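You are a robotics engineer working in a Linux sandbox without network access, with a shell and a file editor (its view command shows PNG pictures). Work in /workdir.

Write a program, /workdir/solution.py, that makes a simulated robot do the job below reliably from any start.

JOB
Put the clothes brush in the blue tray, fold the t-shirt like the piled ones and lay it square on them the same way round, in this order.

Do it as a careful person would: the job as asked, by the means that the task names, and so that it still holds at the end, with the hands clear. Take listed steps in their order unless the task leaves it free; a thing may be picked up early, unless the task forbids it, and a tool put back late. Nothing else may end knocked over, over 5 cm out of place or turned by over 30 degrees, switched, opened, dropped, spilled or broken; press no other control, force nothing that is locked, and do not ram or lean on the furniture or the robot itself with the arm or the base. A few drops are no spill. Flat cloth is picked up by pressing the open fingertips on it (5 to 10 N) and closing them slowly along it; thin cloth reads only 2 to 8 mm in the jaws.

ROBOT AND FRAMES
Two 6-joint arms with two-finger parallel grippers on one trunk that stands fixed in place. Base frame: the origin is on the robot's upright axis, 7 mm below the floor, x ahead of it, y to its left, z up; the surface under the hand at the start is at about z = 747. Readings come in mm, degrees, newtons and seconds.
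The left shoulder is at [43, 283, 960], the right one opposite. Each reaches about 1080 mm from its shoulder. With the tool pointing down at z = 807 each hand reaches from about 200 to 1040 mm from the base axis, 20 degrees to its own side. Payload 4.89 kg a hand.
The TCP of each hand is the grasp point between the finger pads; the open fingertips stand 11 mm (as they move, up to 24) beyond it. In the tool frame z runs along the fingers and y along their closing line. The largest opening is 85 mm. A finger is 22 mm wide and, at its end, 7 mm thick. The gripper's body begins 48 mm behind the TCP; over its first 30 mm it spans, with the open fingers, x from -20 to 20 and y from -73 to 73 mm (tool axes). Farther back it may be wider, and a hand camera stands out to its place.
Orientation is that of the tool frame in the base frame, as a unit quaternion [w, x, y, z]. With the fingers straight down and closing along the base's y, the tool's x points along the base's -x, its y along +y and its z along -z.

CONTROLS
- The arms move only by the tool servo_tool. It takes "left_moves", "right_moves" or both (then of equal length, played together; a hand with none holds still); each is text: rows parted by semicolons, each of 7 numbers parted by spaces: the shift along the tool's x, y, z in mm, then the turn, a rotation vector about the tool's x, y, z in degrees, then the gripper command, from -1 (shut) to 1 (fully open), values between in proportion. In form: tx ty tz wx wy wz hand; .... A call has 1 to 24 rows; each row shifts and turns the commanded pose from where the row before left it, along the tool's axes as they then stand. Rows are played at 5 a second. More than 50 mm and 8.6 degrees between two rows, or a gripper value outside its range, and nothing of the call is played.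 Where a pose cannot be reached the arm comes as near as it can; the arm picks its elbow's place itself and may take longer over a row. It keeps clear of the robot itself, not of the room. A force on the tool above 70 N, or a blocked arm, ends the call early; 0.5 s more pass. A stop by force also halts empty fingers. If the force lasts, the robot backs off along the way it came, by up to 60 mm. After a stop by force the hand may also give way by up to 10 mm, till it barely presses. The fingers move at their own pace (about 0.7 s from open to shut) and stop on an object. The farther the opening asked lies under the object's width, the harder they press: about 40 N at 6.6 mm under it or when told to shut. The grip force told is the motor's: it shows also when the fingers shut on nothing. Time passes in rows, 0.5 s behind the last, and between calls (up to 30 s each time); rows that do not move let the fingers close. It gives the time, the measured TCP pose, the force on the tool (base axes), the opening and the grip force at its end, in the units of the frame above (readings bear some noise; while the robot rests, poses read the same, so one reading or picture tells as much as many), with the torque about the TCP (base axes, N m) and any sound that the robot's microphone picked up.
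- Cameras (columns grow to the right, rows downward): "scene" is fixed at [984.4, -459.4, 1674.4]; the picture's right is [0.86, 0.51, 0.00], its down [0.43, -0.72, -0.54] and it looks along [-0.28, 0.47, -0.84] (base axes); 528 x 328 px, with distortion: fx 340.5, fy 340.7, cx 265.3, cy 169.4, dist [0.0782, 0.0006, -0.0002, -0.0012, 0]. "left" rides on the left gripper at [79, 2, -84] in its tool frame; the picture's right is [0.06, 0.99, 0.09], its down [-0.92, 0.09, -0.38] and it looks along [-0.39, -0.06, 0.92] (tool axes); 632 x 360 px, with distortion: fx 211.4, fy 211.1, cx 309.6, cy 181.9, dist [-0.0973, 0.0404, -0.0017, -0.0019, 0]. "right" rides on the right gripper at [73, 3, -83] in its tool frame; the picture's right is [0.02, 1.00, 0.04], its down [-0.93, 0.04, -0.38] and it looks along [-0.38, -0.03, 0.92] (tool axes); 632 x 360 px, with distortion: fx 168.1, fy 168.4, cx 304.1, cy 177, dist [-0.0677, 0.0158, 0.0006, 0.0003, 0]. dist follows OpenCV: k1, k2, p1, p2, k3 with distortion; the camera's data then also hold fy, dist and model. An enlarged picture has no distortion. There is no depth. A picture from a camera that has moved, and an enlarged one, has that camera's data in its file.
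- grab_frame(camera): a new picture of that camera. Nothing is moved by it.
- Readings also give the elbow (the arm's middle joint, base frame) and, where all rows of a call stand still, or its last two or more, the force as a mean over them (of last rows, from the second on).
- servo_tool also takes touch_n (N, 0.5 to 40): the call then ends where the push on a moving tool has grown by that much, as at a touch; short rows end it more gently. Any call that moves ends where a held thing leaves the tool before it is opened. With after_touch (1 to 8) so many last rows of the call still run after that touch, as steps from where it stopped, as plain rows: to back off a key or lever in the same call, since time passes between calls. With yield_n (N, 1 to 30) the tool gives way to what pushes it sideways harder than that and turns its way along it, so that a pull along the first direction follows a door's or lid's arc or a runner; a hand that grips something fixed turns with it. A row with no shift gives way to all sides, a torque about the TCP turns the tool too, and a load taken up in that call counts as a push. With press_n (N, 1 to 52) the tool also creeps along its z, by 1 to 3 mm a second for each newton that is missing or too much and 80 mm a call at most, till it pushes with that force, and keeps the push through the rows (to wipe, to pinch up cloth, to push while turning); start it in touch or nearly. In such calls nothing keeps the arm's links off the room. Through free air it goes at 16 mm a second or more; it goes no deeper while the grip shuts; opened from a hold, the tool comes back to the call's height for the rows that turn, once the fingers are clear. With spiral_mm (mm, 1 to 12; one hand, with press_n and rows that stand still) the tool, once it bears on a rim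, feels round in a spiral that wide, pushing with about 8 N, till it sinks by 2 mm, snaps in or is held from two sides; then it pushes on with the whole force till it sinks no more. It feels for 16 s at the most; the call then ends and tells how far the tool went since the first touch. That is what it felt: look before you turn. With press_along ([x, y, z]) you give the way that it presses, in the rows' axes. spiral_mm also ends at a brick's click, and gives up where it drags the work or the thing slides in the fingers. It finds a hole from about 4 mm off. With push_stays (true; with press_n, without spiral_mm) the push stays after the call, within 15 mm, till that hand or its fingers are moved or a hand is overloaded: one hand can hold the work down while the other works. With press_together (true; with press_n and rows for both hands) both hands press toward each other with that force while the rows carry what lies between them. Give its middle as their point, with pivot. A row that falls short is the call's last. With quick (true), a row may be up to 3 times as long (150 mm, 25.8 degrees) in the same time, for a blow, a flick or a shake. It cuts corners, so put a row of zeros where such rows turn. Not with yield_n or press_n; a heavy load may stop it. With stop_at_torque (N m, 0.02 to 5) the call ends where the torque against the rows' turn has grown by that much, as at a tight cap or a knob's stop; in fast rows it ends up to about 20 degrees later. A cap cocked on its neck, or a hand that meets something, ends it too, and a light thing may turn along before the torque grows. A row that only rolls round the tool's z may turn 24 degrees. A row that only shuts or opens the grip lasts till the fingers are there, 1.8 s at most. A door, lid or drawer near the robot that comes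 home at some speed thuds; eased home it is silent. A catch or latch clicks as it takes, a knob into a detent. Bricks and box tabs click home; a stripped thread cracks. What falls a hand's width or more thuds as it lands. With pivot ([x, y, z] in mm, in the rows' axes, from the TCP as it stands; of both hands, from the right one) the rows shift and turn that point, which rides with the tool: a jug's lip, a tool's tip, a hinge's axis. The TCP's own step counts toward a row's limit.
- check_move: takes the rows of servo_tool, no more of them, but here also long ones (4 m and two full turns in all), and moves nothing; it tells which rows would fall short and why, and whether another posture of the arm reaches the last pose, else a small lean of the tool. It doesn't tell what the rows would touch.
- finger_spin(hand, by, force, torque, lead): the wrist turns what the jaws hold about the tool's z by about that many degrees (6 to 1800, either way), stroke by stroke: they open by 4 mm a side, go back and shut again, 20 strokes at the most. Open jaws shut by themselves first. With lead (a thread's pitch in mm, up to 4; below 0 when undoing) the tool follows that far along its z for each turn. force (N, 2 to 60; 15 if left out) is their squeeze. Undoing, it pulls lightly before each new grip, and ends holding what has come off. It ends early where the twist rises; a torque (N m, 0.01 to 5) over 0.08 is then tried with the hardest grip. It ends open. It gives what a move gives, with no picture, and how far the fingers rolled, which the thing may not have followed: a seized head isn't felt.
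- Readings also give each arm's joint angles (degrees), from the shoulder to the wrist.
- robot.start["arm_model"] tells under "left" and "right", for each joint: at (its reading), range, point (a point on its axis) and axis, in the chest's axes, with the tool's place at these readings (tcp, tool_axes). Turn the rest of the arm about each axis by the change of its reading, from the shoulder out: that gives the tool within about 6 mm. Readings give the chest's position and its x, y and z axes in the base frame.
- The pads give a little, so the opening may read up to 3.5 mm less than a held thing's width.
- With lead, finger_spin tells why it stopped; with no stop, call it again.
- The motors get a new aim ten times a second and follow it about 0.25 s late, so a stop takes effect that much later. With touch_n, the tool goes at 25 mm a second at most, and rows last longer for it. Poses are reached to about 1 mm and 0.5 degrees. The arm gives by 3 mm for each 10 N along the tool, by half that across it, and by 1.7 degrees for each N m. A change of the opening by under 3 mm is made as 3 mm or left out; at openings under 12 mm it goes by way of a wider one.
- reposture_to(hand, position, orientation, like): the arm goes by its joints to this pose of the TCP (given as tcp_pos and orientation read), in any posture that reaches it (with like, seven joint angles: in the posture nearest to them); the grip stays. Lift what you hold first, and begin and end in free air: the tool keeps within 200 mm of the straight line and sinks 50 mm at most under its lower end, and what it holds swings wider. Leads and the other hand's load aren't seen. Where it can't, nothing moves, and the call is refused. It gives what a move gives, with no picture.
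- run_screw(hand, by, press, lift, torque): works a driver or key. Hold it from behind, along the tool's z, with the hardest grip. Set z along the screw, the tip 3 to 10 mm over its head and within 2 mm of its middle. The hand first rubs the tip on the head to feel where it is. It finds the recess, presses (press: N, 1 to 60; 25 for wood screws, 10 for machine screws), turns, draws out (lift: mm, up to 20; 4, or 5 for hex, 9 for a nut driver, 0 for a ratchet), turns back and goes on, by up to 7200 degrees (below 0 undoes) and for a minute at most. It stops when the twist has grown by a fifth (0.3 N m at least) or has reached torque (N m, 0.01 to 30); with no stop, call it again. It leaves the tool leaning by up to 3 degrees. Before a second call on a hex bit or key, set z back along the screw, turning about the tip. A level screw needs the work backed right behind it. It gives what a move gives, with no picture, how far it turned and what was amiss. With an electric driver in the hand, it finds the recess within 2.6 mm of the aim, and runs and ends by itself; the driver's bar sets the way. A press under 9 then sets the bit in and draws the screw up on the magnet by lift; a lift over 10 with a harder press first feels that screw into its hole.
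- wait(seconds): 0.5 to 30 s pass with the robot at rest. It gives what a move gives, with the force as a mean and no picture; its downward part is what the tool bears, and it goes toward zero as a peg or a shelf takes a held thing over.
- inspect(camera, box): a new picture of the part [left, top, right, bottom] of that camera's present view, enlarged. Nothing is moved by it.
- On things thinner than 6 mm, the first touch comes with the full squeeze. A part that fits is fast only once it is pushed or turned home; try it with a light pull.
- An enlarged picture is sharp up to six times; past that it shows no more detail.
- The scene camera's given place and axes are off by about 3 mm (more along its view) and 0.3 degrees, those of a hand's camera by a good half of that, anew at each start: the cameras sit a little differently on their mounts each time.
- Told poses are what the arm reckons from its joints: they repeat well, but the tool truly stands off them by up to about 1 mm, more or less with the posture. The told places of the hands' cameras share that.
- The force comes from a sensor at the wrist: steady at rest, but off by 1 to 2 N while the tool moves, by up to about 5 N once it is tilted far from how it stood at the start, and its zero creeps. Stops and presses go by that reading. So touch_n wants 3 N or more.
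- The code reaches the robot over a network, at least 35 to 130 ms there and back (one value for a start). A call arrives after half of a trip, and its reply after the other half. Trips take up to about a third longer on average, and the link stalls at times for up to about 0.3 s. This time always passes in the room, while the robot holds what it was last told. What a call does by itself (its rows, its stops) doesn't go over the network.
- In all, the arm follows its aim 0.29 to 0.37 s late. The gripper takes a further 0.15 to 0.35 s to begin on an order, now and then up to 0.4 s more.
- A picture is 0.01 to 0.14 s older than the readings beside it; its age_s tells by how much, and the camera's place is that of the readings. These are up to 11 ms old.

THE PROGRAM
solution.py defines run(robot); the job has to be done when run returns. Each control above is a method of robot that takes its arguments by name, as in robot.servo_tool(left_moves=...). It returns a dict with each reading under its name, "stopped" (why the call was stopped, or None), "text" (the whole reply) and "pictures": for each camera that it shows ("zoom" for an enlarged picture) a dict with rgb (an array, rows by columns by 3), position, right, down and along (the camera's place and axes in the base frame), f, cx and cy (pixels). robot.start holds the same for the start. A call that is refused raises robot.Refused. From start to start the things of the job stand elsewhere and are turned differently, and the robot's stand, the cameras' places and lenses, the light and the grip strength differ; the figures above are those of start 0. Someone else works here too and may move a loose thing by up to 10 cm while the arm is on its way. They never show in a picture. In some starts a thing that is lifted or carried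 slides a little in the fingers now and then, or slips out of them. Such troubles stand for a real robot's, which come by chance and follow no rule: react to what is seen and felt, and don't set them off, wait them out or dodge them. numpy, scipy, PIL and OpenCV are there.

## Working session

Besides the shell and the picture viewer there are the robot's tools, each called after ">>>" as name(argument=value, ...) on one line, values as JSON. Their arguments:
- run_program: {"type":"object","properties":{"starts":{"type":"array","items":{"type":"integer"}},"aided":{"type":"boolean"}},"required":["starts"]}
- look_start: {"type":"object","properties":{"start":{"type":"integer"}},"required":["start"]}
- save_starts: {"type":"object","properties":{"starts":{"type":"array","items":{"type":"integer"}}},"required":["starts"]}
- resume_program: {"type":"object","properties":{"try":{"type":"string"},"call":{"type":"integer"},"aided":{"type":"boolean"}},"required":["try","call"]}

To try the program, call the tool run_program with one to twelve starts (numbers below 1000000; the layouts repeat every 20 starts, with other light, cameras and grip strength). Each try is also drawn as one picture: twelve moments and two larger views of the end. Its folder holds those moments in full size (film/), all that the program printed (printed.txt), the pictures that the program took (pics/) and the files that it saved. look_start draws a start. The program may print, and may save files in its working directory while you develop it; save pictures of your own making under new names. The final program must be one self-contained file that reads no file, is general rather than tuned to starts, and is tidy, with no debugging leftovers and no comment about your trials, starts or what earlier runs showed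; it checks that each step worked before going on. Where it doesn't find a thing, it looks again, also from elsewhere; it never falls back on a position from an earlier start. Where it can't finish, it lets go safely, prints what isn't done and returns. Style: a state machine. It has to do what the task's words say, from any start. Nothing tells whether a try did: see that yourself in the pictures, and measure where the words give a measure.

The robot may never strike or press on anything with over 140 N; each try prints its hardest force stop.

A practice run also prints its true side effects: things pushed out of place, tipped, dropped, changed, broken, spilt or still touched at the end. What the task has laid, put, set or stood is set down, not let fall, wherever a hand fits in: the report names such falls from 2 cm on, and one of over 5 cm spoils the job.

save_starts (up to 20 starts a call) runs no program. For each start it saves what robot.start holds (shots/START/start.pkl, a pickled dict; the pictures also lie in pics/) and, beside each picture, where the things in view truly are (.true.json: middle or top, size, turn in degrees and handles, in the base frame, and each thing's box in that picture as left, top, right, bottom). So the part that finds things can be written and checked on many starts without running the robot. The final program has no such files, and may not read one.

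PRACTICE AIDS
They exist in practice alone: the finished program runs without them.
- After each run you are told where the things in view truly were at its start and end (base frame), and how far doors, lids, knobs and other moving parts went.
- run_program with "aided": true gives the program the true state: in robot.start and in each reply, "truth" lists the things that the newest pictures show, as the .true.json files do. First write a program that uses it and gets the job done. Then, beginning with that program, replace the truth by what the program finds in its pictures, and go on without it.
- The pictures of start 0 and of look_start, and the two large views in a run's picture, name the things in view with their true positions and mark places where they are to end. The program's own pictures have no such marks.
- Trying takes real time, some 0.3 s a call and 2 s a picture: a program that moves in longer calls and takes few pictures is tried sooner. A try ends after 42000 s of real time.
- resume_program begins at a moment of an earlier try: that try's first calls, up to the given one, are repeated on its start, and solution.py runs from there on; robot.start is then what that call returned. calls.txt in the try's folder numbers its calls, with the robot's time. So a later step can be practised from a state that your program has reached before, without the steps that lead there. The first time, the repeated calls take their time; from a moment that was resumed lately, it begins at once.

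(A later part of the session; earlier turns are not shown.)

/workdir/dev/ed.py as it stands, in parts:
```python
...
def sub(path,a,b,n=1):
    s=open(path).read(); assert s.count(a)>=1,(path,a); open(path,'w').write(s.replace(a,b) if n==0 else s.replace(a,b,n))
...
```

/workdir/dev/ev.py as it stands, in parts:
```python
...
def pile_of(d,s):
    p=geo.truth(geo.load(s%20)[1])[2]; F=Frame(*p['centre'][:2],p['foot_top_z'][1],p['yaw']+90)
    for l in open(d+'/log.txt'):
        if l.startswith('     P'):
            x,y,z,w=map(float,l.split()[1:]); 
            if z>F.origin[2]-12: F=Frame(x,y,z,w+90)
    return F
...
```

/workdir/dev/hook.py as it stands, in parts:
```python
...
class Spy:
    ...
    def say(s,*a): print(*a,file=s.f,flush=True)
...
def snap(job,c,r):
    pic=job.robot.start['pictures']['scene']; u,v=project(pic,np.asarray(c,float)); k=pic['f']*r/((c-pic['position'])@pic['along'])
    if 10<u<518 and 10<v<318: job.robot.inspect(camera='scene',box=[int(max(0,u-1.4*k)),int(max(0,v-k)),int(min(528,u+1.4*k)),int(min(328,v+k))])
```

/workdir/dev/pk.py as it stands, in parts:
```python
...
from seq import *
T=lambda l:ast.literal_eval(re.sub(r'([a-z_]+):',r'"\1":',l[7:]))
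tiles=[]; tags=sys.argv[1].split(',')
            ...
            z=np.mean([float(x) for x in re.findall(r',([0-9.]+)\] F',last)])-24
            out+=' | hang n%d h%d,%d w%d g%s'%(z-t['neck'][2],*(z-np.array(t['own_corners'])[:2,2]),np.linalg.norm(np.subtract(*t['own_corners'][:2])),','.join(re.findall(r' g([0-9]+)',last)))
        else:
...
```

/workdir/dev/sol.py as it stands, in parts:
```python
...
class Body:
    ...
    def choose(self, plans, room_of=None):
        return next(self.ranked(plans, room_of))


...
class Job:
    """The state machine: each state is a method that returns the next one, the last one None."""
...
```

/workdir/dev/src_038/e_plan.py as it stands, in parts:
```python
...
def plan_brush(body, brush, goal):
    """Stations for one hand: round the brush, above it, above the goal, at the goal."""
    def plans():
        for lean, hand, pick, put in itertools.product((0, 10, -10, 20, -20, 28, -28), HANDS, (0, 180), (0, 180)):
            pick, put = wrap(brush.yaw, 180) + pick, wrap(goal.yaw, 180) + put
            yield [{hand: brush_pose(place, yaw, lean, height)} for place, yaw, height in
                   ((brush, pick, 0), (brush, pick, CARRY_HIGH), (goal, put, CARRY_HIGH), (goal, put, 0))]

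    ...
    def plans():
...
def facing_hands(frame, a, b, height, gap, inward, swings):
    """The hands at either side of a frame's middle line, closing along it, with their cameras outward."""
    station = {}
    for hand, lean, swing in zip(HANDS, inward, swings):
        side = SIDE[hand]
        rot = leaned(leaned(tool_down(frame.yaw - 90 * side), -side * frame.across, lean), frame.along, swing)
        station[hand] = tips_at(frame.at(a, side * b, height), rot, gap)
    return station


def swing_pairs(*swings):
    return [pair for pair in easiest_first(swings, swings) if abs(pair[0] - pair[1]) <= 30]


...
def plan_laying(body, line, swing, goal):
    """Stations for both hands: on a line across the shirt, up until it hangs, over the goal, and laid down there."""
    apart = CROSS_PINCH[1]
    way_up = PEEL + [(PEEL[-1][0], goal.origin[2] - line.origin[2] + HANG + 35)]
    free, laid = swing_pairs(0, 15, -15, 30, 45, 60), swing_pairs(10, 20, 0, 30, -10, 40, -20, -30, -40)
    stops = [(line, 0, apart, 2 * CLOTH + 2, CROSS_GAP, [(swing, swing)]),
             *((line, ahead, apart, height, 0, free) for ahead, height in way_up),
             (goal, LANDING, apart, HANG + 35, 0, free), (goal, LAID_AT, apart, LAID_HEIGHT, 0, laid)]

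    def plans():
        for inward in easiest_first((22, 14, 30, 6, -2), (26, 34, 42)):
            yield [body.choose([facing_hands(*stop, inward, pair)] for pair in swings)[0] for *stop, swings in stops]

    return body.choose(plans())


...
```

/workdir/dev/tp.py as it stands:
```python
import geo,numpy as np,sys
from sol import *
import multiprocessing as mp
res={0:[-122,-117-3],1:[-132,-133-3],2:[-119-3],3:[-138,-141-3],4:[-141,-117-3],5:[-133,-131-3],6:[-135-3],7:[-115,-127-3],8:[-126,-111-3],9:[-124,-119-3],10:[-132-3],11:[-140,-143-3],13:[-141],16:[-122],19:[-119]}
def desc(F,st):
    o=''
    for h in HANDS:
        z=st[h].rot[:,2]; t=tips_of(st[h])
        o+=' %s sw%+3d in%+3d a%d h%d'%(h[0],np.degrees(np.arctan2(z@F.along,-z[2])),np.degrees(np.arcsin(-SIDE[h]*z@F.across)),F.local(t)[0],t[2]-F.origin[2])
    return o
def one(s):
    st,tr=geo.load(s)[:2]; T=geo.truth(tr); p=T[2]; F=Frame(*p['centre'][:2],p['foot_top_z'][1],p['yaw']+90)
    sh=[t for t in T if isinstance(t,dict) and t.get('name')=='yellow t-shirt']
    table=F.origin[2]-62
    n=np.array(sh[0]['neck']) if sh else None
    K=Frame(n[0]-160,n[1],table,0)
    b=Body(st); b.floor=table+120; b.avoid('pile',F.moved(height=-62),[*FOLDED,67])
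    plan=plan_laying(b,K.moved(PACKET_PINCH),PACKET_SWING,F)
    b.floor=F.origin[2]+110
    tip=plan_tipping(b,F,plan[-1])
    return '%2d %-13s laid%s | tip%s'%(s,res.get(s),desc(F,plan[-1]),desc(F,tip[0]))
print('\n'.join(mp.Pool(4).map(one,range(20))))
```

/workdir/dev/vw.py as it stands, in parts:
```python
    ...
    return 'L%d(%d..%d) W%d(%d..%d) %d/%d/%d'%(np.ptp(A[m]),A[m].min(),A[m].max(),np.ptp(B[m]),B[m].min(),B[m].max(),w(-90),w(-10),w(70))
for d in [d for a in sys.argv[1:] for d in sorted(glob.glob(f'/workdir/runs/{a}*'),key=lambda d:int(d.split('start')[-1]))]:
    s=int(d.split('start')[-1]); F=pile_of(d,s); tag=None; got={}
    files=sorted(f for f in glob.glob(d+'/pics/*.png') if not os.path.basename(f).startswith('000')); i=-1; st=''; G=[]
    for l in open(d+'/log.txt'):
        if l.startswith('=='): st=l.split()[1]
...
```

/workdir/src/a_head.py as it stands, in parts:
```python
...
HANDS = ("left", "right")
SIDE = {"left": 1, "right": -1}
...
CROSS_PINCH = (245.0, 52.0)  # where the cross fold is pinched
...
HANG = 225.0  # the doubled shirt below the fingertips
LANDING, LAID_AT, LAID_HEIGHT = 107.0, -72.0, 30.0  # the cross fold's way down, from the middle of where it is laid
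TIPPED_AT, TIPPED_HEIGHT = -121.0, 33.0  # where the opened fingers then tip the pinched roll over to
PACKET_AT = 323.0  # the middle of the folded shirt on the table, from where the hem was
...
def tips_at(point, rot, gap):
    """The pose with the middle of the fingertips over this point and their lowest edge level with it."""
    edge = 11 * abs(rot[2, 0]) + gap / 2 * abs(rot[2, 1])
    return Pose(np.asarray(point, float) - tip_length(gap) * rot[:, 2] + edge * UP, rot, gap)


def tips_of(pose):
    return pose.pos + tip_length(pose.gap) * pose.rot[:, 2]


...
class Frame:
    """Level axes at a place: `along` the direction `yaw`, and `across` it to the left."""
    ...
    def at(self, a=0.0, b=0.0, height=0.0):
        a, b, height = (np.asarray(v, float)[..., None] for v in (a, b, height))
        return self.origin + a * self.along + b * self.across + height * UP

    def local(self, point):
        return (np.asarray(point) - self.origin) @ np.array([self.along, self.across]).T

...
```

```bash
cd /workdir && rm -rf dev/src_039 && cp -r src dev/src_039 && cd dev && python3 - <<'E'
from ed import *
sub('src/a_head.py','LANDING, LAID_AT, LAID_HEIGHT = 107.0, -72.0, 30.0','LANDING, LAID_AT, LAID_HEIGHT = 107.0, -69.0, 30.0')
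sub('src/a_head.py','TIPPED_AT, TIPPED_HEIGHT = -121.0, 33.0  # where the opened fingers then tip the pinched roll over to',
 'WINDING = 0.3  # the cloth that winds round the fingertips there for each degree that they point back\n'
 'TIPPING, TIPPED_HEIGHT = 49.0, 33.0  # the way on, on which the opened fingers tip the pinched roll over')
sub('src/e_plan.py','''    for hand, lean, swing in zip(HANDS, inward, swings):
''','''    for hand, ahead, lean, swing in zip(HANDS, np.broadcast_to(a, 2), inward, swings):
''')
sub('src/e_plan.py','tips_at(frame.at(a, side * b, height), rot, gap)\n    return station','tips_at(frame.at(ahead, side * b, height), rot, gap)\n    return station')
sub('src/e_plan.py','''             (goal, LANDING, apart, HANG + 35, 0, free), (goal, LAID_AT, apart, LAID_HEIGHT, 0, laid)]
''','''             (goal, LANDING, apart, HANG + 35, 0, free)]
''')
sub('src/e_plan.py','''            yield [body.choose([facing_hands(*stop, inward, pair)] for pair in swings)[0] for *stop, swings in stops]
''','''            way = [body.choose([facing_hands(*stop, inward, pair)] for pair in swings)[0] for *stop, swings in stops]
            yield way + body.choose([facing_hands(goal, LAID_AT - WINDING * pair, apart, LAID_HEIGHT, 0, inward, pair)]
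                                    for pair in np.array(laid))
''')
sub('src/e_plan.py','''    def plans():
        for short, swings in itertools.product((0, 10, 20), swing_pairs(-20, -10, -30, 0)):
            station = {hand: tips_at(goal.at(TIPPED_AT + short, SIDE[hand] * CROSS_PINCH[1], TIPPED_HEIGHT),
''','''    def plans():
        for short, swings in itertools.product((0, 10, 20), swing_pairs(-20, -10, -30, 0)):
            station = {hand: tips_at(goal.at(*goal.local(tips_of(laid[hand])) - [TIPPING - short, 0], TIPPED_HEIGHT),
''')
E
cat > rel.py <<'E'
_rel=Job.release
def _r(self,hands,*way):
    if way: self.robot.say('@@ held'); snap(self,(self.arms.aim['left'].pos+self.arms.aim['right'].pos)/2+[60,0,-20],170)
    _rel(self,hands,*way)
Job.release=_r
E
cd .. && ./build.sh dev/hook.py dev/full.py dev/rel.py && cd dev && python3 tp.py | cut -c1-140
```

```text
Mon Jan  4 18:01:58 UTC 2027
 0 [-122, -120]  laid l sw +9 in+22 a-72 h34 r sw+10 in+26 a-72 h34 | tip l sw-10 in+22 a-121 h39 r sw -9 in+26 a-121 h40
 1 [-132, -136]  laid l sw +0 in+22 a-69 h34 r sw -9 in+26 a-66 h34 | tip l sw-20 in+22 a-117 h42 r sw-40 in+26 a-115 h46
 2 [-122]        laid l sw+10 in+22 a-71 h34 r sw +9 in+26 a-71 h34 | tip l sw-10 in+22 a-120 h39 r sw-10 in+26 a-120 h40
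 3 [-138, -144]  laid l sw+10 in+22 a-71 h34 r sw+10 in+26 a-72 h34 | tip l sw-10 in+22 a-121 h39 r sw-10 in+25 a-121 h40
 4 [-141, -120]  laid l sw +0 in+22 a-69 h34 r sw+10 in+26 a-71 h34 | tip l sw-20 in+22 a-118 h42 r sw-10 in+26 a-120 h40
 5 [-133, -134]  laid l sw-19 in+22 a-63 h33 r sw-39 in+26 a-56 h33 | tip l sw-50 in+22 a-92 h47 r sw-49 in+26 a-85 h47
 6 [-138]        laid l sw +9 in+22 a-72 h34 r sw +9 in+26 a-72 h34 | tip l sw-10 in+22 a-120 h39 r sw-20 in+26 a-121 h42
 7 [-115, -130]  laid l sw +0 in+22 a-69 h34 r sw+10 in+26 a-72 h34 | tip l sw-29 in+22 a-108 h44 r sw-19 in+26 a-111 h42
 8 [-126, -114]  laid l sw +9 in+22 a-71 h34 r sw +9 in+26 a-72 h34 | tip l sw-10 in+22 a-120 h39 r sw-10 in+26 a-121 h40
 9 [-124, -122]  laid l sw +0 in+22 a-69 h34 r sw +9 in+26 a-72 h34 | tip l sw-30 in+22 a-118 h44 r sw-20 in+26 a-120 h42
10 [-135]        laid l sw -9 in+22 a-66 h34 r sw-30 in+26 a-60 h34 | tip l sw-40 in+22 a-94 h45 r sw-50 in+26 a-88 h47
11 [-140, -146]  laid l sw -9 in+22 a-66 h34 r sw -9 in+26 a-65 h34 | tip l sw-40 in+22 a-115 h45 r sw-39 in+26 a-114 h46
12 None          laid l sw +0 in+22 a-69 h34 r sw+10 in+26 a-72 h34 | tip l sw-20 in+22 a-118 h42 r sw-10 in+25 a-121 h40
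13 [-141]        laid l sw -9 in+22 a-66 h34 r sw +0 in+26 a-69 h34 | tip l sw-29 in+21 a-115 h44 r sw-20 in+26 a-118 h42
14 None          laid l sw+10 in+22 a-71 h34 r sw+10 in+26 a-72 h34 | tip l sw-10 in+22 a-120 h39 r sw-10 in+26 a-121 h40
15 None          laid l sw +9 in+22 a-72 h34 r sw +9 in+26 a-72 h34 | tip l sw -9 in+22 a-121 h39 r sw-10 in+26 a-121 h40
16 [-122]        laid l sw+10 in+22 a-71 h34 r sw+10 in+25 a-71 h34 | tip l sw-10 in+22 a-120 h39 r sw-10 in+25 a-120 h40
17 None          laid l sw+10 in+22 a-72 h34 r sw +9 in+26 a-72 h34 | tip l sw -9 in+21 a-120 h39 r sw-10 in+26 a-120 h40
18 None          laid l sw+10 in+22 a-72 h34 r sw+10 in+26 a-71 h34 | tip l sw -9 in+22 a-121 h39 r sw-10 in+26 a-120 h40
19 [-119]        laid l sw +9 in+21 a-71 h34 r sw+10 in+26 a-72 h34 | tip l sw-10 in+21 a-121 h39 r sw-10 in+25 a-121 h40
```

>>> run_program(starts=[701,703,705,706,710,711,712,713,714,715,717,718], aided=true)

```text
start 701: the program ran to its end; ended at 228 s after 137 calls; force stops 0; side effects: none; picture: runs/040_start701/film.png
truly, at the start (base frame, mm): clothes brush middle [291.0, -325.0, 751.0], turned -26.0 degrees; blue tray top [641.0, 346.0, 738.0], turned -107.0 degrees; yellow t-shirt middle [484.0, -92.0, 737.0], its own corners (two of the hem, then the upper outer ends) [[231.0, 101.0, 736.0], [224.0, -263.0, 736.0], [610.0, -361.0, 736.0], [530.0, -5.0, 747.0]], the middle of its top edge [710.0, -89.0, 736.0], 98% lying open; folded yellow t-shirt middle [395.0, 313.0, 786.0], turned -114.0 degrees; blue tray middle [641.0, 346.0, 746.0], turned -107.0 degrees; folded yellow t-shirt middle [394.0, 306.0, 765.0], turned -113.0 degrees; folded yellow t-shirt middle [402.0, 311.0, 744.0], turned -115.0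 degrees
truly, at the end (base frame, mm): clothes brush middle [644.0, 345.0, 756.0], turned -107.0 degrees; blue tray top [641.0, 346.0, 738.0], turned -107.0 degrees; yellow t-shirt middle [392.0, 312.0, 810.0], its own corners (two of the hem, then the upper outer ends) [[512.0, 300.0, 804.0], [456.0, 218.0, 810.0], [431.0, 279.0, 801.0], [444.0, 307.0, 801.0]], the middle of its top edge [496.0, 253.0, 800.0], 26% lying open; red tape gun middle [406.0, 690.0, 763.0], turned -24.0 degrees
truly, parts that move: brown carton right top flap turns from 90 (shut) to 0 (open) degrees: -0 at the start, -0 to -0 on the way, -0 at the end
real 1790

start 703: the program ran to its end; ended at 215 s after 135 calls; force stops 0; side effects: none; picture: runs/040_start703/film.png
truly, at the start (base frame, mm): clothes brush middle [592.0, -329.0, 759.0], turned 4.0 degrees; blue tray top [745.0, 353.0, 745.0], turned -80.0 degrees; yellow t-shirt middle [635.0, -106.0, 744.0], its own corners (two of the hem, then the upper outer ends) [[357.0, 38.0, 743.0], [401.0, -322.0, 744.0], [739.0, -219.0, 772.0], [732.0, 174.0, 743.0]], the middle of its top edge [858.0, -86.0, 743.0], 98% lying open; folded yellow t-shirt middle [501.0, 292.0, 793.0], turned -71.0 degrees; folded yellow t-shirt middle [507.0, 293.0, 772.0], turned -70.0 degrees; folded yellow t-shirt middle [511.0, 300.0, 751.0], turned -72.0 degrees; blue tray middle [745.0, 353.0, 753.0], turned -80.0 degrees
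truly, at the end (base frame, mm): clothes brush middle [749.0, 356.0, 764.0], turned -80.0 degrees; blue tray top [745.0, 353.0, 745.0], turned -80.0 degrees; yellow t-shirt middle [499.0, 293.0, 817.0], its own corners (two of the hem, then the upper outer ends) [[585.0, 353.0, 815.0], [616.0, 294.0, 809.0], [546.0, 314.0, 808.0], [533.0, 330.0, 811.0]], the middle of its top edge [612.0, 322.0, 807.0], 27% lying open; red tape gun middle [495.0, 601.0, 770.0], turned 27.0 degrees
truly, parts that move: brown carton back wall turns from 90 (shut) to 0 (open) degrees: 178 at the start, 178 to 178 on the way, 178 at the end; brown carton back top flap turns from 90 (shut) to 0 (open) degrees: 0 at the start, 0 to 0 on the way, 0 at the end; brown carton back bottom flap turns from 90 (shut) to 0 (open) degrees: 0 at the start, 0 to 0 on the way, 0 at the end
real 1710

start 705: the program ran to its end; ended at 220 s after 136 calls; force stops 0; side effects: none; picture: runs/040_start705/film.png
truly, at the start (base frame, mm): clothes brush middle [475.0, -207.0, 767.0], turned 19.0 degrees; blue tray top [632.0, 500.0, 754.0], turned -77.0 degrees; yellow t-shirt middle [518.0, 45.0, 752.0], its own corners (two of the hem, then the upper outer ends) [[245.0, 201.0, 751.0], [281.0, -162.0, 752.0], [679.0, -208.0, 751.0], [625.0, 324.0, 757.0]], the middle of its top edge [692.0, 52.0, 771.0], 99% lying open; blue tray middle [632.0, 500.0, 761.0], turned -77.0 degrees; folded yellow t-shirt middle [345.0, 429.0, 801.0], turned -89.0 degrees; folded yellow t-shirt middle [348.0, 420.0, 780.0], turned -88.0 degrees; folded yellow t-shirt middle [353.0, 425.0, 760.0], turned -90.0 degrees
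truly, at the end (base frame, mm): clothes brush middle [635.0, 501.0, 772.0], turned -77.0 degrees; blue tray top [632.0, 500.0, 754.0], turned -77.0 degrees; yellow t-shirt middle [320.0, 429.0, 827.0], its own corners (two of the hem, then the upper outer ends) [[406.0, 459.0, 819.0], [394.0, 363.0, 816.0], [371.0, 373.0, 822.0], [367.0, 422.0, 816.0]], the middle of its top edge [457.0, 438.0, 813.0], 28% lying open
truly, parts that move: brown carton back wall turns from 90 (shut) to 0 (open) degrees: 178 at the start, 178 to 178 on the way, 178 at the end; brown carton back bottom flap turns from 90 (shut) to 0 (open) degrees: 0 at the start, 0 to 0 on the way, 0 at the end
real 1905

start 706: the program ran to its end; ended at 202 s after 126 calls; force stops 0; side effects: none; picture: runs/040_start706/film.png
truly, at the start (base frame, mm): clothes brush middle [530.0, -329.0, 753.0], turned -16.0 degrees; blue tray top [672.0, 417.0, 739.0], turned -81.0 degrees; yellow t-shirt middle [551.0, -49.0, 738.0], its own corners (two of the hem, then the upper outer ends) [[271.0, 100.0, 737.0], [345.0, -206.0, 737.0], [708.0, -307.0, 736.0], [645.0, 237.0, 737.0]], the middle of its top edge [772.0, -24.0, 737.0], 100% lying open; folded yellow t-shirt middle [430.0, 349.0, 787.0], turned -91.0 degrees; folded yellow t-shirt middle [433.0, 338.0, 766.0], turned -90.0 degrees; folded yellow t-shirt middle [438.0, 342.0, 745.0], turned -92.0 degrees; blue tray middle [672.0, 417.0, 747.0], turned -81.0 degrees
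truly, at the end (base frame, mm): clothes brush middle [676.0, 419.0, 758.0], turned -81.0 degrees; blue tray top [672.0, 417.0, 739.0], turned -81.0 degrees; yellow t-shirt middle [427.0, 353.0, 810.0], its own corners (two of the hem, then the upper outer ends) [[532.0, 376.0, 813.0], [537.0, 296.0, 803.0], [474.0, 340.0, 802.0], [463.0, 357.0, 802.0]], the middle of its top edge [542.0, 341.0, 801.0], 27% lying open; red tape gun middle [393.0, 640.0, 764.0], turned 42.0 degrees
truly, parts that move: brown carton back top flap turns from 90 (shut) to 0 (open) degrees: 0 at the start, 0 to 0 on the way, 0 at the end; brown carton back wall turns from 90 (shut) to 0 (open) degrees: 178 at the start, 178 to 178 on the way, 178 at the end
real 1573

start 710: the program ran to its end; ended at 228 s after 133 calls; force stops 0; side effects: none; picture: runs/040_start710/film.png
truly, at the start (base frame, mm): clothes brush middle [428.0, -295.0, 756.0], turned -27.0 degrees; blue tray top [668.0, 399.0, 743.0], turned -90.0 degrees; yellow t-shirt middle [508.0, -15.0, 742.0], its own corners (two of the hem, then the upper outer ends) [[241.0, 154.0, 740.0], [258.0, -210.0, 741.0], [641.0, -236.0, 756.0], [625.0, 262.0, 741.0]], the middle of its top edge [729.0, -10.0, 740.0], 100% lying open; blue tray middle [668.0, 399.0, 751.0], turned -90.0 degrees; folded yellow t-shirt middle [360.0, 420.0, 791.0], turned -94.0 degrees; folded yellow t-shirt middle [362.0, 409.0, 770.0], turned -93.0 degrees; folded yellow t-shirt middle [368.0, 412.0, 749.0], turned -96.0 degrees
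truly, at the end (base frame, mm): clothes brush middle [670.0, 395.0, 761.0], turned 89.0 degrees; blue tray top [668.0, 399.0, 743.0], turned -90.0 degrees; yellow t-shirt middle [361.0, 415.0, 816.0], its own corners (two of the hem, then the upper outer ends) [[469.0, 448.0, 805.0], [442.0, 332.0, 804.0], [409.0, 396.0, 808.0], [399.0, 422.0, 808.0]], the middle of its top edge [488.0, 414.0, 792.0], 28% lying open; red tape gun middle [459.0, 720.0, 768.0], turned -42.0 degrees
truly, parts that move: brown carton right bottom flap turns from 90 (shut) to 0 (open) degrees: -0 at the start, -0 to -0 on the way, -0 at the end; brown carton right top flap turns from 90 (shut) to 0 (open) degrees: -0 at the start, -0 to -0 on the way, -0 at the end; brown carton back top flap turns from 90 (shut) to 0 (open) degrees: 0 at the start, 0 to 0 on the way, 0 at the end; brown carton back wall turns from 90 (shut) to 0 (open) degrees: 178 at the start, 178 to 178 on the way, 178 at the end; brown carton back bottom flap turns from 90 (shut) to 0 (open) degrees: 0 at the start, 0 to 0 on the way, 0 at the end
lift_packet: that is out of the arms' reach
Stopped: the t-shirt lies askew on the pile. Not done: lay it square on the pile.
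real 1806

start 711: the program ran to its end; ended at 207 s after 136 calls; force stops 0; side effects: none; picture: runs/040_start711/film.png
truly, at the start (base frame, mm): clothes brush middle [367.0, -206.0, 754.0], turned -9.0 degrees; blue tray top [692.0, 428.0, 741.0], turned -95.0 degrees; yellow t-shirt middle [529.0, 21.0, 739.0], its own corners (two of the hem, then the upper outer ends) [[269.0, 203.0, 738.0], [408.0, -15.0, 751.0], [650.0, -257.0, 739.0], [656.0, 291.0, 739.0]], the middle of its top edge [750.0, 16.0, 738.0], 100% lying open; blue tray middle [692.0, 428.0, 749.0], turned -95.0 degrees; folded yellow t-shirt middle [421.0, 418.0, 789.0], turned -115.0 degrees; folded yellow t-shirt middle [420.0, 412.0, 768.0], turned -114.0 degrees; folded yellow t-shirt middle [428.0, 417.0, 747.0], turned -117.0 degrees; red tape gun middle [448.0, 707.0, 766.0], turned 11.0 degrees
truly, at the end (base frame, mm): clothes brush middle [693.0, 428.0, 759.0], turned 85.0 degrees; blue tray top [692.0, 428.0, 741.0], turned -95.0 degrees; yellow t-shirt middle [419.0, 421.0, 811.0], its own corners (two of the hem, then the upper outer ends) [[529.0, 407.0, 806.0], [508.0, 335.0, 805.0], [461.0, 393.0, 805.0], [466.0, 428.0, 803.0]], the middle of its top edge [527.0, 368.0, 803.0], 27% lying open; red tape gun middle [448.0, 707.0, 766.0], turned 11.0 degrees
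real 1711

start 712: the program ran to its end; ended at 298 s after 173 calls; force stops 0; side effects: none; picture: runs/040_start712/film.png
truly, at the start (base frame, mm): clothes brush middle [534.0, -315.0, 754.0], turned 0.0 degrees; blue tray top [759.0, 350.0, 741.0], turned -68.0 degrees; yellow t-shirt middle [638.0, -72.0, 739.0], its own corners (two of the hem, then the upper outer ends) [[362.0, 85.0, 738.0], [397.0, -278.0, 739.0], [791.0, -333.0, 739.0], [738.0, 214.0, 739.0]], the middle of its top edge [861.0, -50.0, 738.0], 100% lying open; folded yellow t-shirt middle [486.0, 350.0, 788.0], turned -54.0 degrees; folded yellow t-shirt middle [492.0, 346.0, 767.0], turned -53.0 degrees; folded yellow t-shirt middle [494.0, 354.0, 747.0], turned -56.0 degrees; blue tray middle [759.0, 350.0, 748.0], turned -68.0 degrees; red tape gun middle [527.0, 616.0, 765.0], turned -21.0 degrees
truly, at the end (base frame, mm): clothes brush middle [757.0, 352.0, 759.0], turned -68.0 degrees; blue tray top [759.0, 350.0, 741.0], turned -68.0 degrees; yellow t-shirt middle [485.0, 356.0, 813.0], its own corners (two of the hem, then the upper outer ends) [[552.0, 461.0, 807.0], [604.0, 416.0, 803.0], [553.0, 356.0, 809.0], [523.0, 403.0, 805.0]], the middle of its top edge [576.0, 417.0, 814.0], 28% lying open
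truly, parts that move: brown carton right top flap turns from 90 (shut) to 0 (open) degrees: -0 at the start, -0 to -0 on the way, -0 at the end; brown carton back top flap turns from 90 (shut) to 0 (open) degrees: 0 at the start, 0 to 0 on the way, 0 at the end
real 2178

start 713: the program ran to its end; ended at 221 s after 136 calls; force stops 0; side effects: none; picture: runs/040_start713/film.png
truly, at the start (base frame, mm): clothes brush middle [335.0, -276.0, 766.0], turned 7.0 degrees; blue tray top [706.0, 414.0, 753.0], turned -88.0 degrees; yellow t-shirt middle [505.0, -19.0, 752.0], its own corners (two of the hem, then the upper outer ends) [[264.0, 180.0, 751.0], [236.0, -183.0, 751.0], [537.0, -154.0, 772.0], [658.0, 238.0, 751.0]], the middle of its top edge [728.0, -45.0, 751.0], 99% lying open; blue tray middle [706.0, 414.0, 761.0], turned -88.0 degrees; folded yellow t-shirt middle [449.0, 433.0, 801.0], turned -112.0 degrees; folded yellow t-shirt middle [448.0, 420.0, 780.0], turned -110.0 degrees; folded yellow t-shirt middle [455.0, 426.0, 759.0], turned -113.0 degrees
truly, at the end (base frame, mm): clothes brush middle [703.0, 417.0, 771.0], turned 91.0 degrees; blue tray top [706.0, 414.0, 753.0], turned -88.0 degrees; yellow t-shirt middle [433.0, 439.0, 825.0], its own corners (two of the hem, then the upper outer ends) [[547.0, 432.0, 819.0], [523.0, 365.0, 820.0], [459.0, 420.0, 816.0], [484.0, 444.0, 816.0]], the middle of its top edge [539.0, 377.0, 815.0], 26% lying open
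truly, parts that move: brown carton right wall turns from 90 (shut) to 0 (open) degrees: 2 at the start, 2 to 2 on the way, 2 at the end; brown carton back top flap turns from 90 (shut) to 0 (open) degrees: 0 at the start, 0 to 0 on the way, 0 at the end; brown carton back wall turns from 90 (shut) to 0 (open) degrees: 178 at the start, 178 to 178 on the way, 178 at the end; brown carton back bottom flap turns from 90 (shut) to 0 (open) degrees: 0 at the start, 0 to 0 on the way, 0 at the end
real 1711

start 714: the program ran to its end; ended at 204 s after 127 calls; force stops 0; side effects: none; picture: runs/040_start714/film.png
truly, at the start (base frame, mm): clothes brush middle [380.0, -300.0, 748.0], turned 4.0 degrees; blue tray top [725.0, 375.0, 735.0], turned -73.0 degrees; yellow t-shirt middle [579.0, -59.0, 732.0], its own corners (two of the hem, then the upper outer ends) [[322.0, 127.0, 732.0], [316.0, -237.0, 733.0], [701.0, -336.0, 733.0], [711.0, 213.0, 733.0]], the middle of its top edge [803.0, -63.0, 732.0], 100% lying open; blue tray middle [725.0, 375.0, 742.0], turned -73.0 degrees; folded yellow t-shirt middle [481.0, 343.0, 782.0], turned -99.0 degrees; folded yellow t-shirt middle [482.0, 330.0, 761.0], turned -98.0 degrees; folded yellow t-shirt middle [488.0, 333.0, 740.0], turned -101.0 degrees
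truly, at the end (base frame, mm): clothes brush middle [725.0, 377.0, 753.0], turned 107.0 degrees; blue tray top [725.0, 375.0, 735.0], turned -73.0 degrees; yellow t-shirt middle [472.0, 342.0, 805.0], its own corners (two of the hem, then the upper outer ends) [[589.0, 361.0, 795.0], [578.0, 285.0, 796.0], [508.0, 324.0, 798.0], [507.0, 350.0, 797.0]], the middle of its top edge [593.0, 326.0, 795.0], 26% lying open
truly, parts that move: brown carton back wall turns from 90 (shut) to 0 (open) degrees: 178 at the start, 178 to 178 on the way, 178 at the end
real 1663

start 715: the program ran to its end; ended at 220 s after 136 calls; force stops 0; side effects: none; picture: runs/040_start715/film.png
truly, at the start (base frame, mm): clothes brush middle [492.0, -333.0, 758.0], turned -19.0 degrees; blue tray top [841.0, 328.0, 744.0], turned -96.0 degrees; yellow t-shirt middle [632.0, -71.0, 743.0], its own corners (two of the hem, then the upper outer ends) [[539.0, 49.0, 757.0], [350.0, -219.0, 743.0], [725.0, -356.0, 743.0], [786.0, 189.0, 742.0]], the middle of its top edge [852.0, -94.0, 742.0], 100% lying open; folded yellow t-shirt middle [566.0, 385.0, 792.0], turned -95.0 degrees; folded yellow t-shirt middle [572.0, 380.0, 771.0], turned -94.0 degrees; folded yellow t-shirt middle [574.0, 384.0, 750.0], turned -96.0 degrees; blue tray middle [841.0, 328.0, 752.0], turned -96.0 degrees
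truly, at the end (base frame, mm): clothes brush middle [841.0, 331.0, 763.0], turned 83.0 degrees; blue tray top [841.0, 328.0, 744.0], turned -96.0 degrees; yellow t-shirt middle [556.0, 386.0, 815.0], its own corners (two of the hem, then the upper outer ends) [[674.0, 411.0, 806.0], [669.0, 336.0, 807.0], [597.0, 383.0, 807.0], [604.0, 402.0, 807.0]], the middle of its top edge [678.0, 379.0, 804.0], 26% lying open
truly, parts that move: brown carton right top flap turns from 90 (shut) to 0 (open) degrees: -0 at the start, -0 to -0 on the way, -0 at the end; brown carton right wall turns from 90 (shut) to 0 (open) degrees: 2 at the start, 2 to 2 on the way, 2 at the end; brown carton right bottom flap turns from 90 (shut) to 0 (open) degrees: -0 at the start, -0 to -0 on the way, -0 at the end; brown carton back top flap turns from 90 (shut) to 0 (open) degrees: 0 at the start, 0 to 0 on the way, 0 at the end; brown carton back wall turns from 90 (shut) to 0 (open) degrees: 178 at the start, 178 to 178 on the way, 178 at the end; brown carton back bottom flap turns from 90 (shut) to 0 (open) degrees: 0 at the start, 0 to 0 on the way, 0 at the end
real 1822

start 717: the program ran to its end; ended at 249 s after 164 calls; force stops 0; side effects: none; picture: runs/040_start717/film.png
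truly, at the start (base frame, mm): clothes brush middle [445.0, -415.0, 752.0], turned -11.0 degrees; blue tray top [765.0, 241.0, 739.0], turned -80.0 degrees; yellow t-shirt middle [581.0, -156.0, 737.0], its own corners (two of the hem, then the upper outer ends) [[331.0, 40.0, 736.0], [312.0, -325.0, 738.0], [693.0, -437.0, 737.0], [721.0, 112.0, 737.0]], the middle of its top edge [804.0, -167.0, 736.0], 100% lying open; folded yellow t-shirt middle [473.0, 259.0, 787.0], turned -84.0 degrees; folded yellow t-shirt middle [479.0, 258.0, 766.0], turned -83.0 degrees; folded yellow t-shirt middle [485.0, 265.0, 745.0], turned -86.0 degrees; blue tray middle [765.0, 241.0, 747.0], turned -80.0 degrees
truly, at the end (base frame, mm): clothes brush middle [767.0, 243.0, 757.0], turned -80.0 degrees; blue tray top [765.0, 241.0, 739.0], turned -80.0 degrees; yellow t-shirt middle [463.0, 260.0, 810.0], its own corners (two of the hem, then the upper outer ends) [[577.0, 296.0, 800.0], [563.0, 230.0, 806.0], [508.0, 247.0, 802.0], [518.0, 263.0, 806.0]], the middle of its top edge [570.0, 264.0, 799.0], 26% lying open
truly, parts that move: brown carton right top flap turns from 90 (shut) to 0 (open) degrees: -0 at the start, -0 to -0 on the way, -0 at the end; brown carton back top flap turns from 90 (shut) to 0 (open) degrees: 0 at the start, 0 to 0 on the way, 0 at the end; brown carton back bottom flap turns from 90 (shut) to 0 (open) degrees: 0 at the start, 0 to 0 on the way, 0 at the end
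carry_brush: stopped in row 1 (right hand): the held thing left the tool; the commanded pose is now the measured one
real 1639

start 718: the program ran to its end; ended at 215 s after 126 calls; force stops 0; side effects: none; picture: runs/040_start718/film.png
truly, at the start (base frame, mm): clothes brush middle [429.0, -445.0, 762.0], turned 6.0 degrees; blue tray top [773.0, 177.0, 749.0], turned -93.0 degrees; yellow t-shirt middle [559.0, -218.0, 747.0], its own corners (two of the hem, then the upper outer ends) [[322.0, -7.0, 746.0], [280.0, -369.0, 748.0], [653.0, -506.0, 747.0], [716.0, 40.0, 747.0]], the middle of its top edge [781.0, -244.0, 746.0], 100% lying open; folded yellow t-shirt middle [543.0, 246.0, 797.0], turned -87.0 degrees; folded yellow t-shirt middle [550.0, 245.0, 776.0], turned -86.0 degrees; blue tray middle [773.0, 177.0, 757.0], turned -93.0 degrees; folded yellow t-shirt middle [555.0, 251.0, 755.0], turned -89.0 degrees
truly, at the end (base frame, mm): clothes brush middle [774.0, 175.0, 767.0], turned -93.0 degrees; blue tray top [773.0, 177.0, 749.0], turned -93.0 degrees; yellow t-shirt middle [530.0, 242.0, 820.0], its own corners (two of the hem, then the upper outer ends) [[641.0, 291.0, 810.0], [626.0, 198.0, 810.0], [580.0, 240.0, 812.0], [577.0, 255.0, 812.0]], the middle of its top edge [652.0, 244.0, 809.0], 27% lying open
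truly, parts that move: brown carton right top flap turns from 90 (shut) to 0 (open) degrees: -0 at the start, -0 to -0 on the way, -0 at the end; brown carton right wall turns from 90 (shut) to 0 (open) degrees: 2 at the start, 2 to 2 on the way, 2 at the end; brown carton back top flap turns from 90 (shut) to 0 (open) degrees: 0 at the start, 0 to 0 on the way, 0 at the end; brown carton back wall turns from 90 (shut) to 0 (open) degrees: 178 at the start, 178 to 178 on the way, 178 at the end; brown carton back bottom flap turns from 90 (shut) to 0 (open) degrees: 0 at the start, 0 to 0 on the way, 0 at the end
real 1918
```

```bash
cd /workdir/dev && python3 vw.py 040; python3 pk.py packet,top 040 | cut -c1-330; cat > hd.py <<'E'
from seq import *
T=lambda l:ast.literal_eval(re.sub(r'([a-z_]+):',r'"\1":',l[7:]))
for d in [d for a in sys.argv[1:] for d in sorted(glob.glob(f'/workdir/runs/{a}*'))]:
    s=int(d.split('start')[-1]); F=pile_of(d,s); tag=None; seq=[]
    for l in open(d+'/log.txt'):
        if l.startswith('@@'):
            tag=l.split()[1]
            if tag=='packet' and not any(t=='packet' for t,_ in seq): K=Frame(*map(float,l.split()[2:]))
        if l.startswith('     T') and tag: seq.append((tag,T(l))); tag=None
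    G=K; o=str(s)
    for tag,t in seq:
        if tag=='over': G=F; o+=' ||'
        if tag in('held','packet','top'): o+=' %s n%d h%d,%d f%d'%(tag,G.local(t['neck'])[0],*G.local(np.array(t['own_corners'][:2]))[:,0],G.local(np.array(t['corners']))[:,0].min())
    print(o)
E
python3 hd.py 040; for s in 705 710 712; do echo $s; sed -n '/examine_packet/,$p' ../runs/040_start$s/notes.txt | tr '\n' ' ' | cut -c1-1800; echo; done
```

```text
701 8.4,8.4 8.8,8.4 | pk L262(-128..134) W221(-119..102) 191/203/221 | top L253(-123..130) W211(-115..96) 184/191/209
703 7.9,9.2 7.6,8.5 | pk L251(-129..122) W223(-123..100) 193/205/221 | top L257(-124..133) W218(-107..111) 192/206/217
705 7.5,7.3 9.1,9.9 | pk L255(-143..112) W223(-112..111) 210/209/206 | top L262(-140..122) W217(-105..112) 201/214/207
706 8.1,6.8 7.5,7.5 | pk L242(-114..128) W229(-118..111) 195/206/225 | top L244(-116..128) W224(-108..116) 197/210/221
710 8.2,6.8 7.1,7.1 | pk L263(-146..117) W218(-104..114) 195/206/214 | top L249(-119..130) W219(-114..105) 198/206/218
711 7.7,7.2 7.9,7.9 | pk L242(-109..133) W220(-112..108) 198/206/220 | top L260(-129..131) W222(-105..117) 194/209/218
712 6.7,7.5 7.2,7.5 7.2,6.4 | pk L258(-131..127) W229(-115..114) 193/210/227 | top L242(-112..130) W237(-107..130) 192/219/236
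713 8.4,7.1 9.2,10.1 | pk L252(-119..133) W214(-111..103) 186/197/213 | top L246(-135..111) W209(-109..100) 193/204/204
714 7.1,8.4 8.0,7.6 | pk L254(-122..132) W218(-116..102) 196/201/214 | top L250(-128..122) W211(-103..108) 192/203/206
715 7.1,8.8 8.2,8.5 | pk L243(-118..125) W227(-120..107) 188/203/224 | top L243(-123..120) W218(-107..111) 187/205/217
717 6.5,7.8 8.1,8.7 | pk L238(-105..133) W216(-103..113) 192/201/215 | top L250(-132..118) W211(-105..106) 185/200/207
718 6.3,7.9 8.2,7.9 | pk L248(-115..133) W219(-109..110) 191/202/219 | top L246(-130..116) W224(-120..104) 192/212/222
701 | hang n209 h223,219 w110 g7,7 | packet a-112 b-112..90 neck(118 -12) hem(100 48)(93 -70) top39 | hang n201 h209,199 w87 g7,7 | top a-114 b-105..100 neck(117 -14) hem(112 36)(94 -62) top45
703 | hang n207 h219,220 w86 g7,8 | packet a-124 b-118..93 neck(108 -22) hem(92 34)(82 -60) top40 | hang n193 h184,214 w76 g7,7 | top a-113 b-106..99 neck(115 -8) hem(99 30)(109 -36) top40
705 | hang n207 h218,213 w106 g7,6 | packet a-128 b-101..103 neck(100 4) hem(67 52)(51 -65) top54 | hang n198 h180,162 w83 g8,8 | top a-124 b-95..107 neck(112 7) hem(62 29)(48 -67) top57
706 | hang n200 h222,217 w108 g8,6 | packet a-100 b-108..110 neck(119 -9) hem(106 46)(84 -64) top40 | hang n189 h196,201 w90 g7,7 | top a-106 b-104..105 neck(112 -6) hem(102 29)(108 -51) top39
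710 | hang n211 h221,213 w105 g7,6 | packet a-127 b-97..107 neck(107 7) hem(85 64)(74 -57) top48 | hang n203 h202,196 w107 g6,6 | top a-104 b-107..104 neck(127 3) hem(106 35)(87 -82) top43
711 | hang n209 h223,219 w104 g7,6 | packet a-99 b-113..105 neck(125 -14) hem(105 48)(83 -59) top39 | hang n195 h191,207 w79 g7,7 | top a-116 b-104..111 neck(116 1) hem(101 37)(114 -37) top39
712 | hang n206 h220,217 w105 g6,7 | packet a-120 b-107..98 neck(110 -8) hem(98 59)(88 -57) top41 | hang n179 h206,212 w56 g6,5 | top a-109 b-108..112 neck(112 1) hem(119 51)(134 -16) top39
713 | hang n210 h212,221 w121 g8,7 | packet a-110 b-107..96 neck(122 -15) hem(93 58)(104 -73) top39 | hang n193 h197,192 w69 g8,8 | top a-123 b-106..100 neck(104 -18) hem(91 36)(94 -35) top45
714 | hang n208 h223,219 w98 g6,8 | packet a-113 b-113..98 neck(118 -10) hem(97 42)(95 -63) top35 | hang n193 h207,199 w79 g7,7 | top a-110 b-102..97 neck(113 1) hem(104 35)(105 -42) top38
715 | hang n207 h220,215 w123 g6,8 | packet a-111 b-107..98 neck(120 -2) hem(98 48)(97 -79) top39 | hang n184 h198,191 w78 g7,7 | top a-114 b-105..92 neck(112 4) hem(105 35)(107 -40) top38
717 | hang n209 h222,221 w109 g6,7 | packet a-98 b-94..105 neck(124 4) hem(110 61)(92 -49) top37 | hang n189 h209,188 w70 g7,8 | top a-125 b-102..97 neck(97 -5) hem(107 26)(86 -38) top36
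718 | hang n210 h220,206 w98 g5,7 | packet a-104 b-106..107 neck(127 5) hem(95 69)(98 -39) top40 | hang n199 h204,191 w89 g7,7 | top a-119 b-115..98 neck(109 -8) hem(100 40)(80 -52) top43
701 held n128 h99,100 f-87 packet n117 h99,93 f-112 || held n123 h111,100 f-75 top n117 h112,93 f-114 top n116 h112,94 f-114
703 held n123 h100,86 f-90 packet n107 h91,81 f-124 || held n115 h99,106 f-87 top n115 h99,107 f-113 top n114 h99,109 f-113
705 held n129 h93,76 f-87 packet n100 h67,51 f-128 || held n123 h62,48 f-88 top n112 h61,47 f-124 top n112 h61,47 f-124
706 held n118 h105,83 f-90 packet n118 h106,83 f-100 || held n113 h99,106 f-87 top n113 h100,106 f-107 top n112 h101,107 f-106
710 held n131 h99,85 f-95 packet n106 h84,73 f-127 || held n126 h105,85 f-81 top n126 h105,86 f-104 top n127 h105,86 f-104 top n127 h105,86 f-104
711 held n125 h103,82 f-81 packet n125 h105,82 f-99 || held n117 h97,112 f-77 top n116 h100,112 f-117 top n116 h100,113 f-116
712 held n129 h96,83 f-96 packet n109 h97,87 f-120 || held n118 h101,88 f-83 top n104 h102,81 f-115 top n105 h104,82 f-115 || held n112 h112,134 f-81 top n111 h116,134 f-109 top n111 h119,134 f-109 top n112 h118,134 f-109 top n112 h118,134 f-109
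713 held n128 h93,105 f-78 packet n121 h93,104 f-110 || held n112 h90,95 f-93 top n104 h91,94 f-123 top n104 h91,94 f-123
714 held n126 h98,102 f-85 packet n117 h97,94 f-113 || held n114 h103,105 f-84 top n112 h103,105 f-110 top n113 h103,104 f-110
715 held n126 h100,96 f-84 packet n120 h98,96 f-111 || held n116 h106,105 f-86 top n111 h105,105 f-115 top n112 h105,106 f-114
717 held n125 h111,92 f-86 packet n124 h109,92 f-98 || held n98 h107,87 f-91 top n98 h107,86 f-124 top n96 h107,86 f-125
718 held n129 h95,99 f-84 packet n126 h95,98 f-104 || held n117 h100,83 f-87 top n107 h100,79 f-119 top n108 h100,80 f-119
705
== examine_packet    ~ find_print (584 57 776 7.8)    ~ covered_places (array([-146., -118.]), array([110., 104.]))    ~ find_packet (563 50 749 8.4) == examine_pile    ~ find_print (348 437 798 1.9) == lift_packet    ~ bare_area 0 == lay_packet    ~ find_print (348 437 802 1.6) == pat_sides == check_pile    ~ find_print (360 439 831 3.3)    ~ covered_places (array([-142., -106.]), array([122., 110.])) == finish 

710
== examine_packet    ~ find_print (572 -11 761 3.3)    ~ covered_places (array([-148., -110.]), array([116., 106.]))    ~ find_packet (551 -15 739 3.9) == examine_pile    ~ find_print (364 425 787 -3.7) == lift_packet    ~ bare_area 0 == lay_packet    ~ find_print (363 426 791 -3.8) == pat_sides == check_pile    ~ find_print (389 420 826 -3.5)    ~ covered_places (array([-120., -114.]), array([130., 106.])) == lift_packet == recover == check_pile    ~ find_print (389 420 828 -3.4)    ~ covered_places (array([-120., -114.]), array([130., 106.])) == finish 

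712
== examine_packet    ~ find_print (711 -74 749 0.4)    ~ covered_places (array([-136., -106.]), array([114., 122.]))    ~ find_packet (697 -74 736 4.2) == examine_pile    ~ find_print (484 357 783 36.5) == lift_packet    ~ bare_area 0 == lay_packet    ~ find_print (487 357 789 36.5) == pat_sides == check_pile    ~ find_print (493 337 800 23.3)    ~ covered_places (array([-126., -120.]), array([124., 108.])) == lift_packet    ~ bare_area 0 == lay_packet    ~ find_print (486 357 790 36.7) == pat_sides == check_pile    ~ find_print (484 347 792 35.9)    ~ covered_places (array([-112., -110.]), array([130., 132.])) == pat_sides == check_pile    ~ find_print (484 347 791 35.9)    ~ covered_places (array([-112., -108.]), array([130., 128.])) == pat_sides == check_pile    ~ find_print (484 346 790 35.9)    ~ covered_places (array([-112., -108.]), array([130., 128.])) == finish 
```

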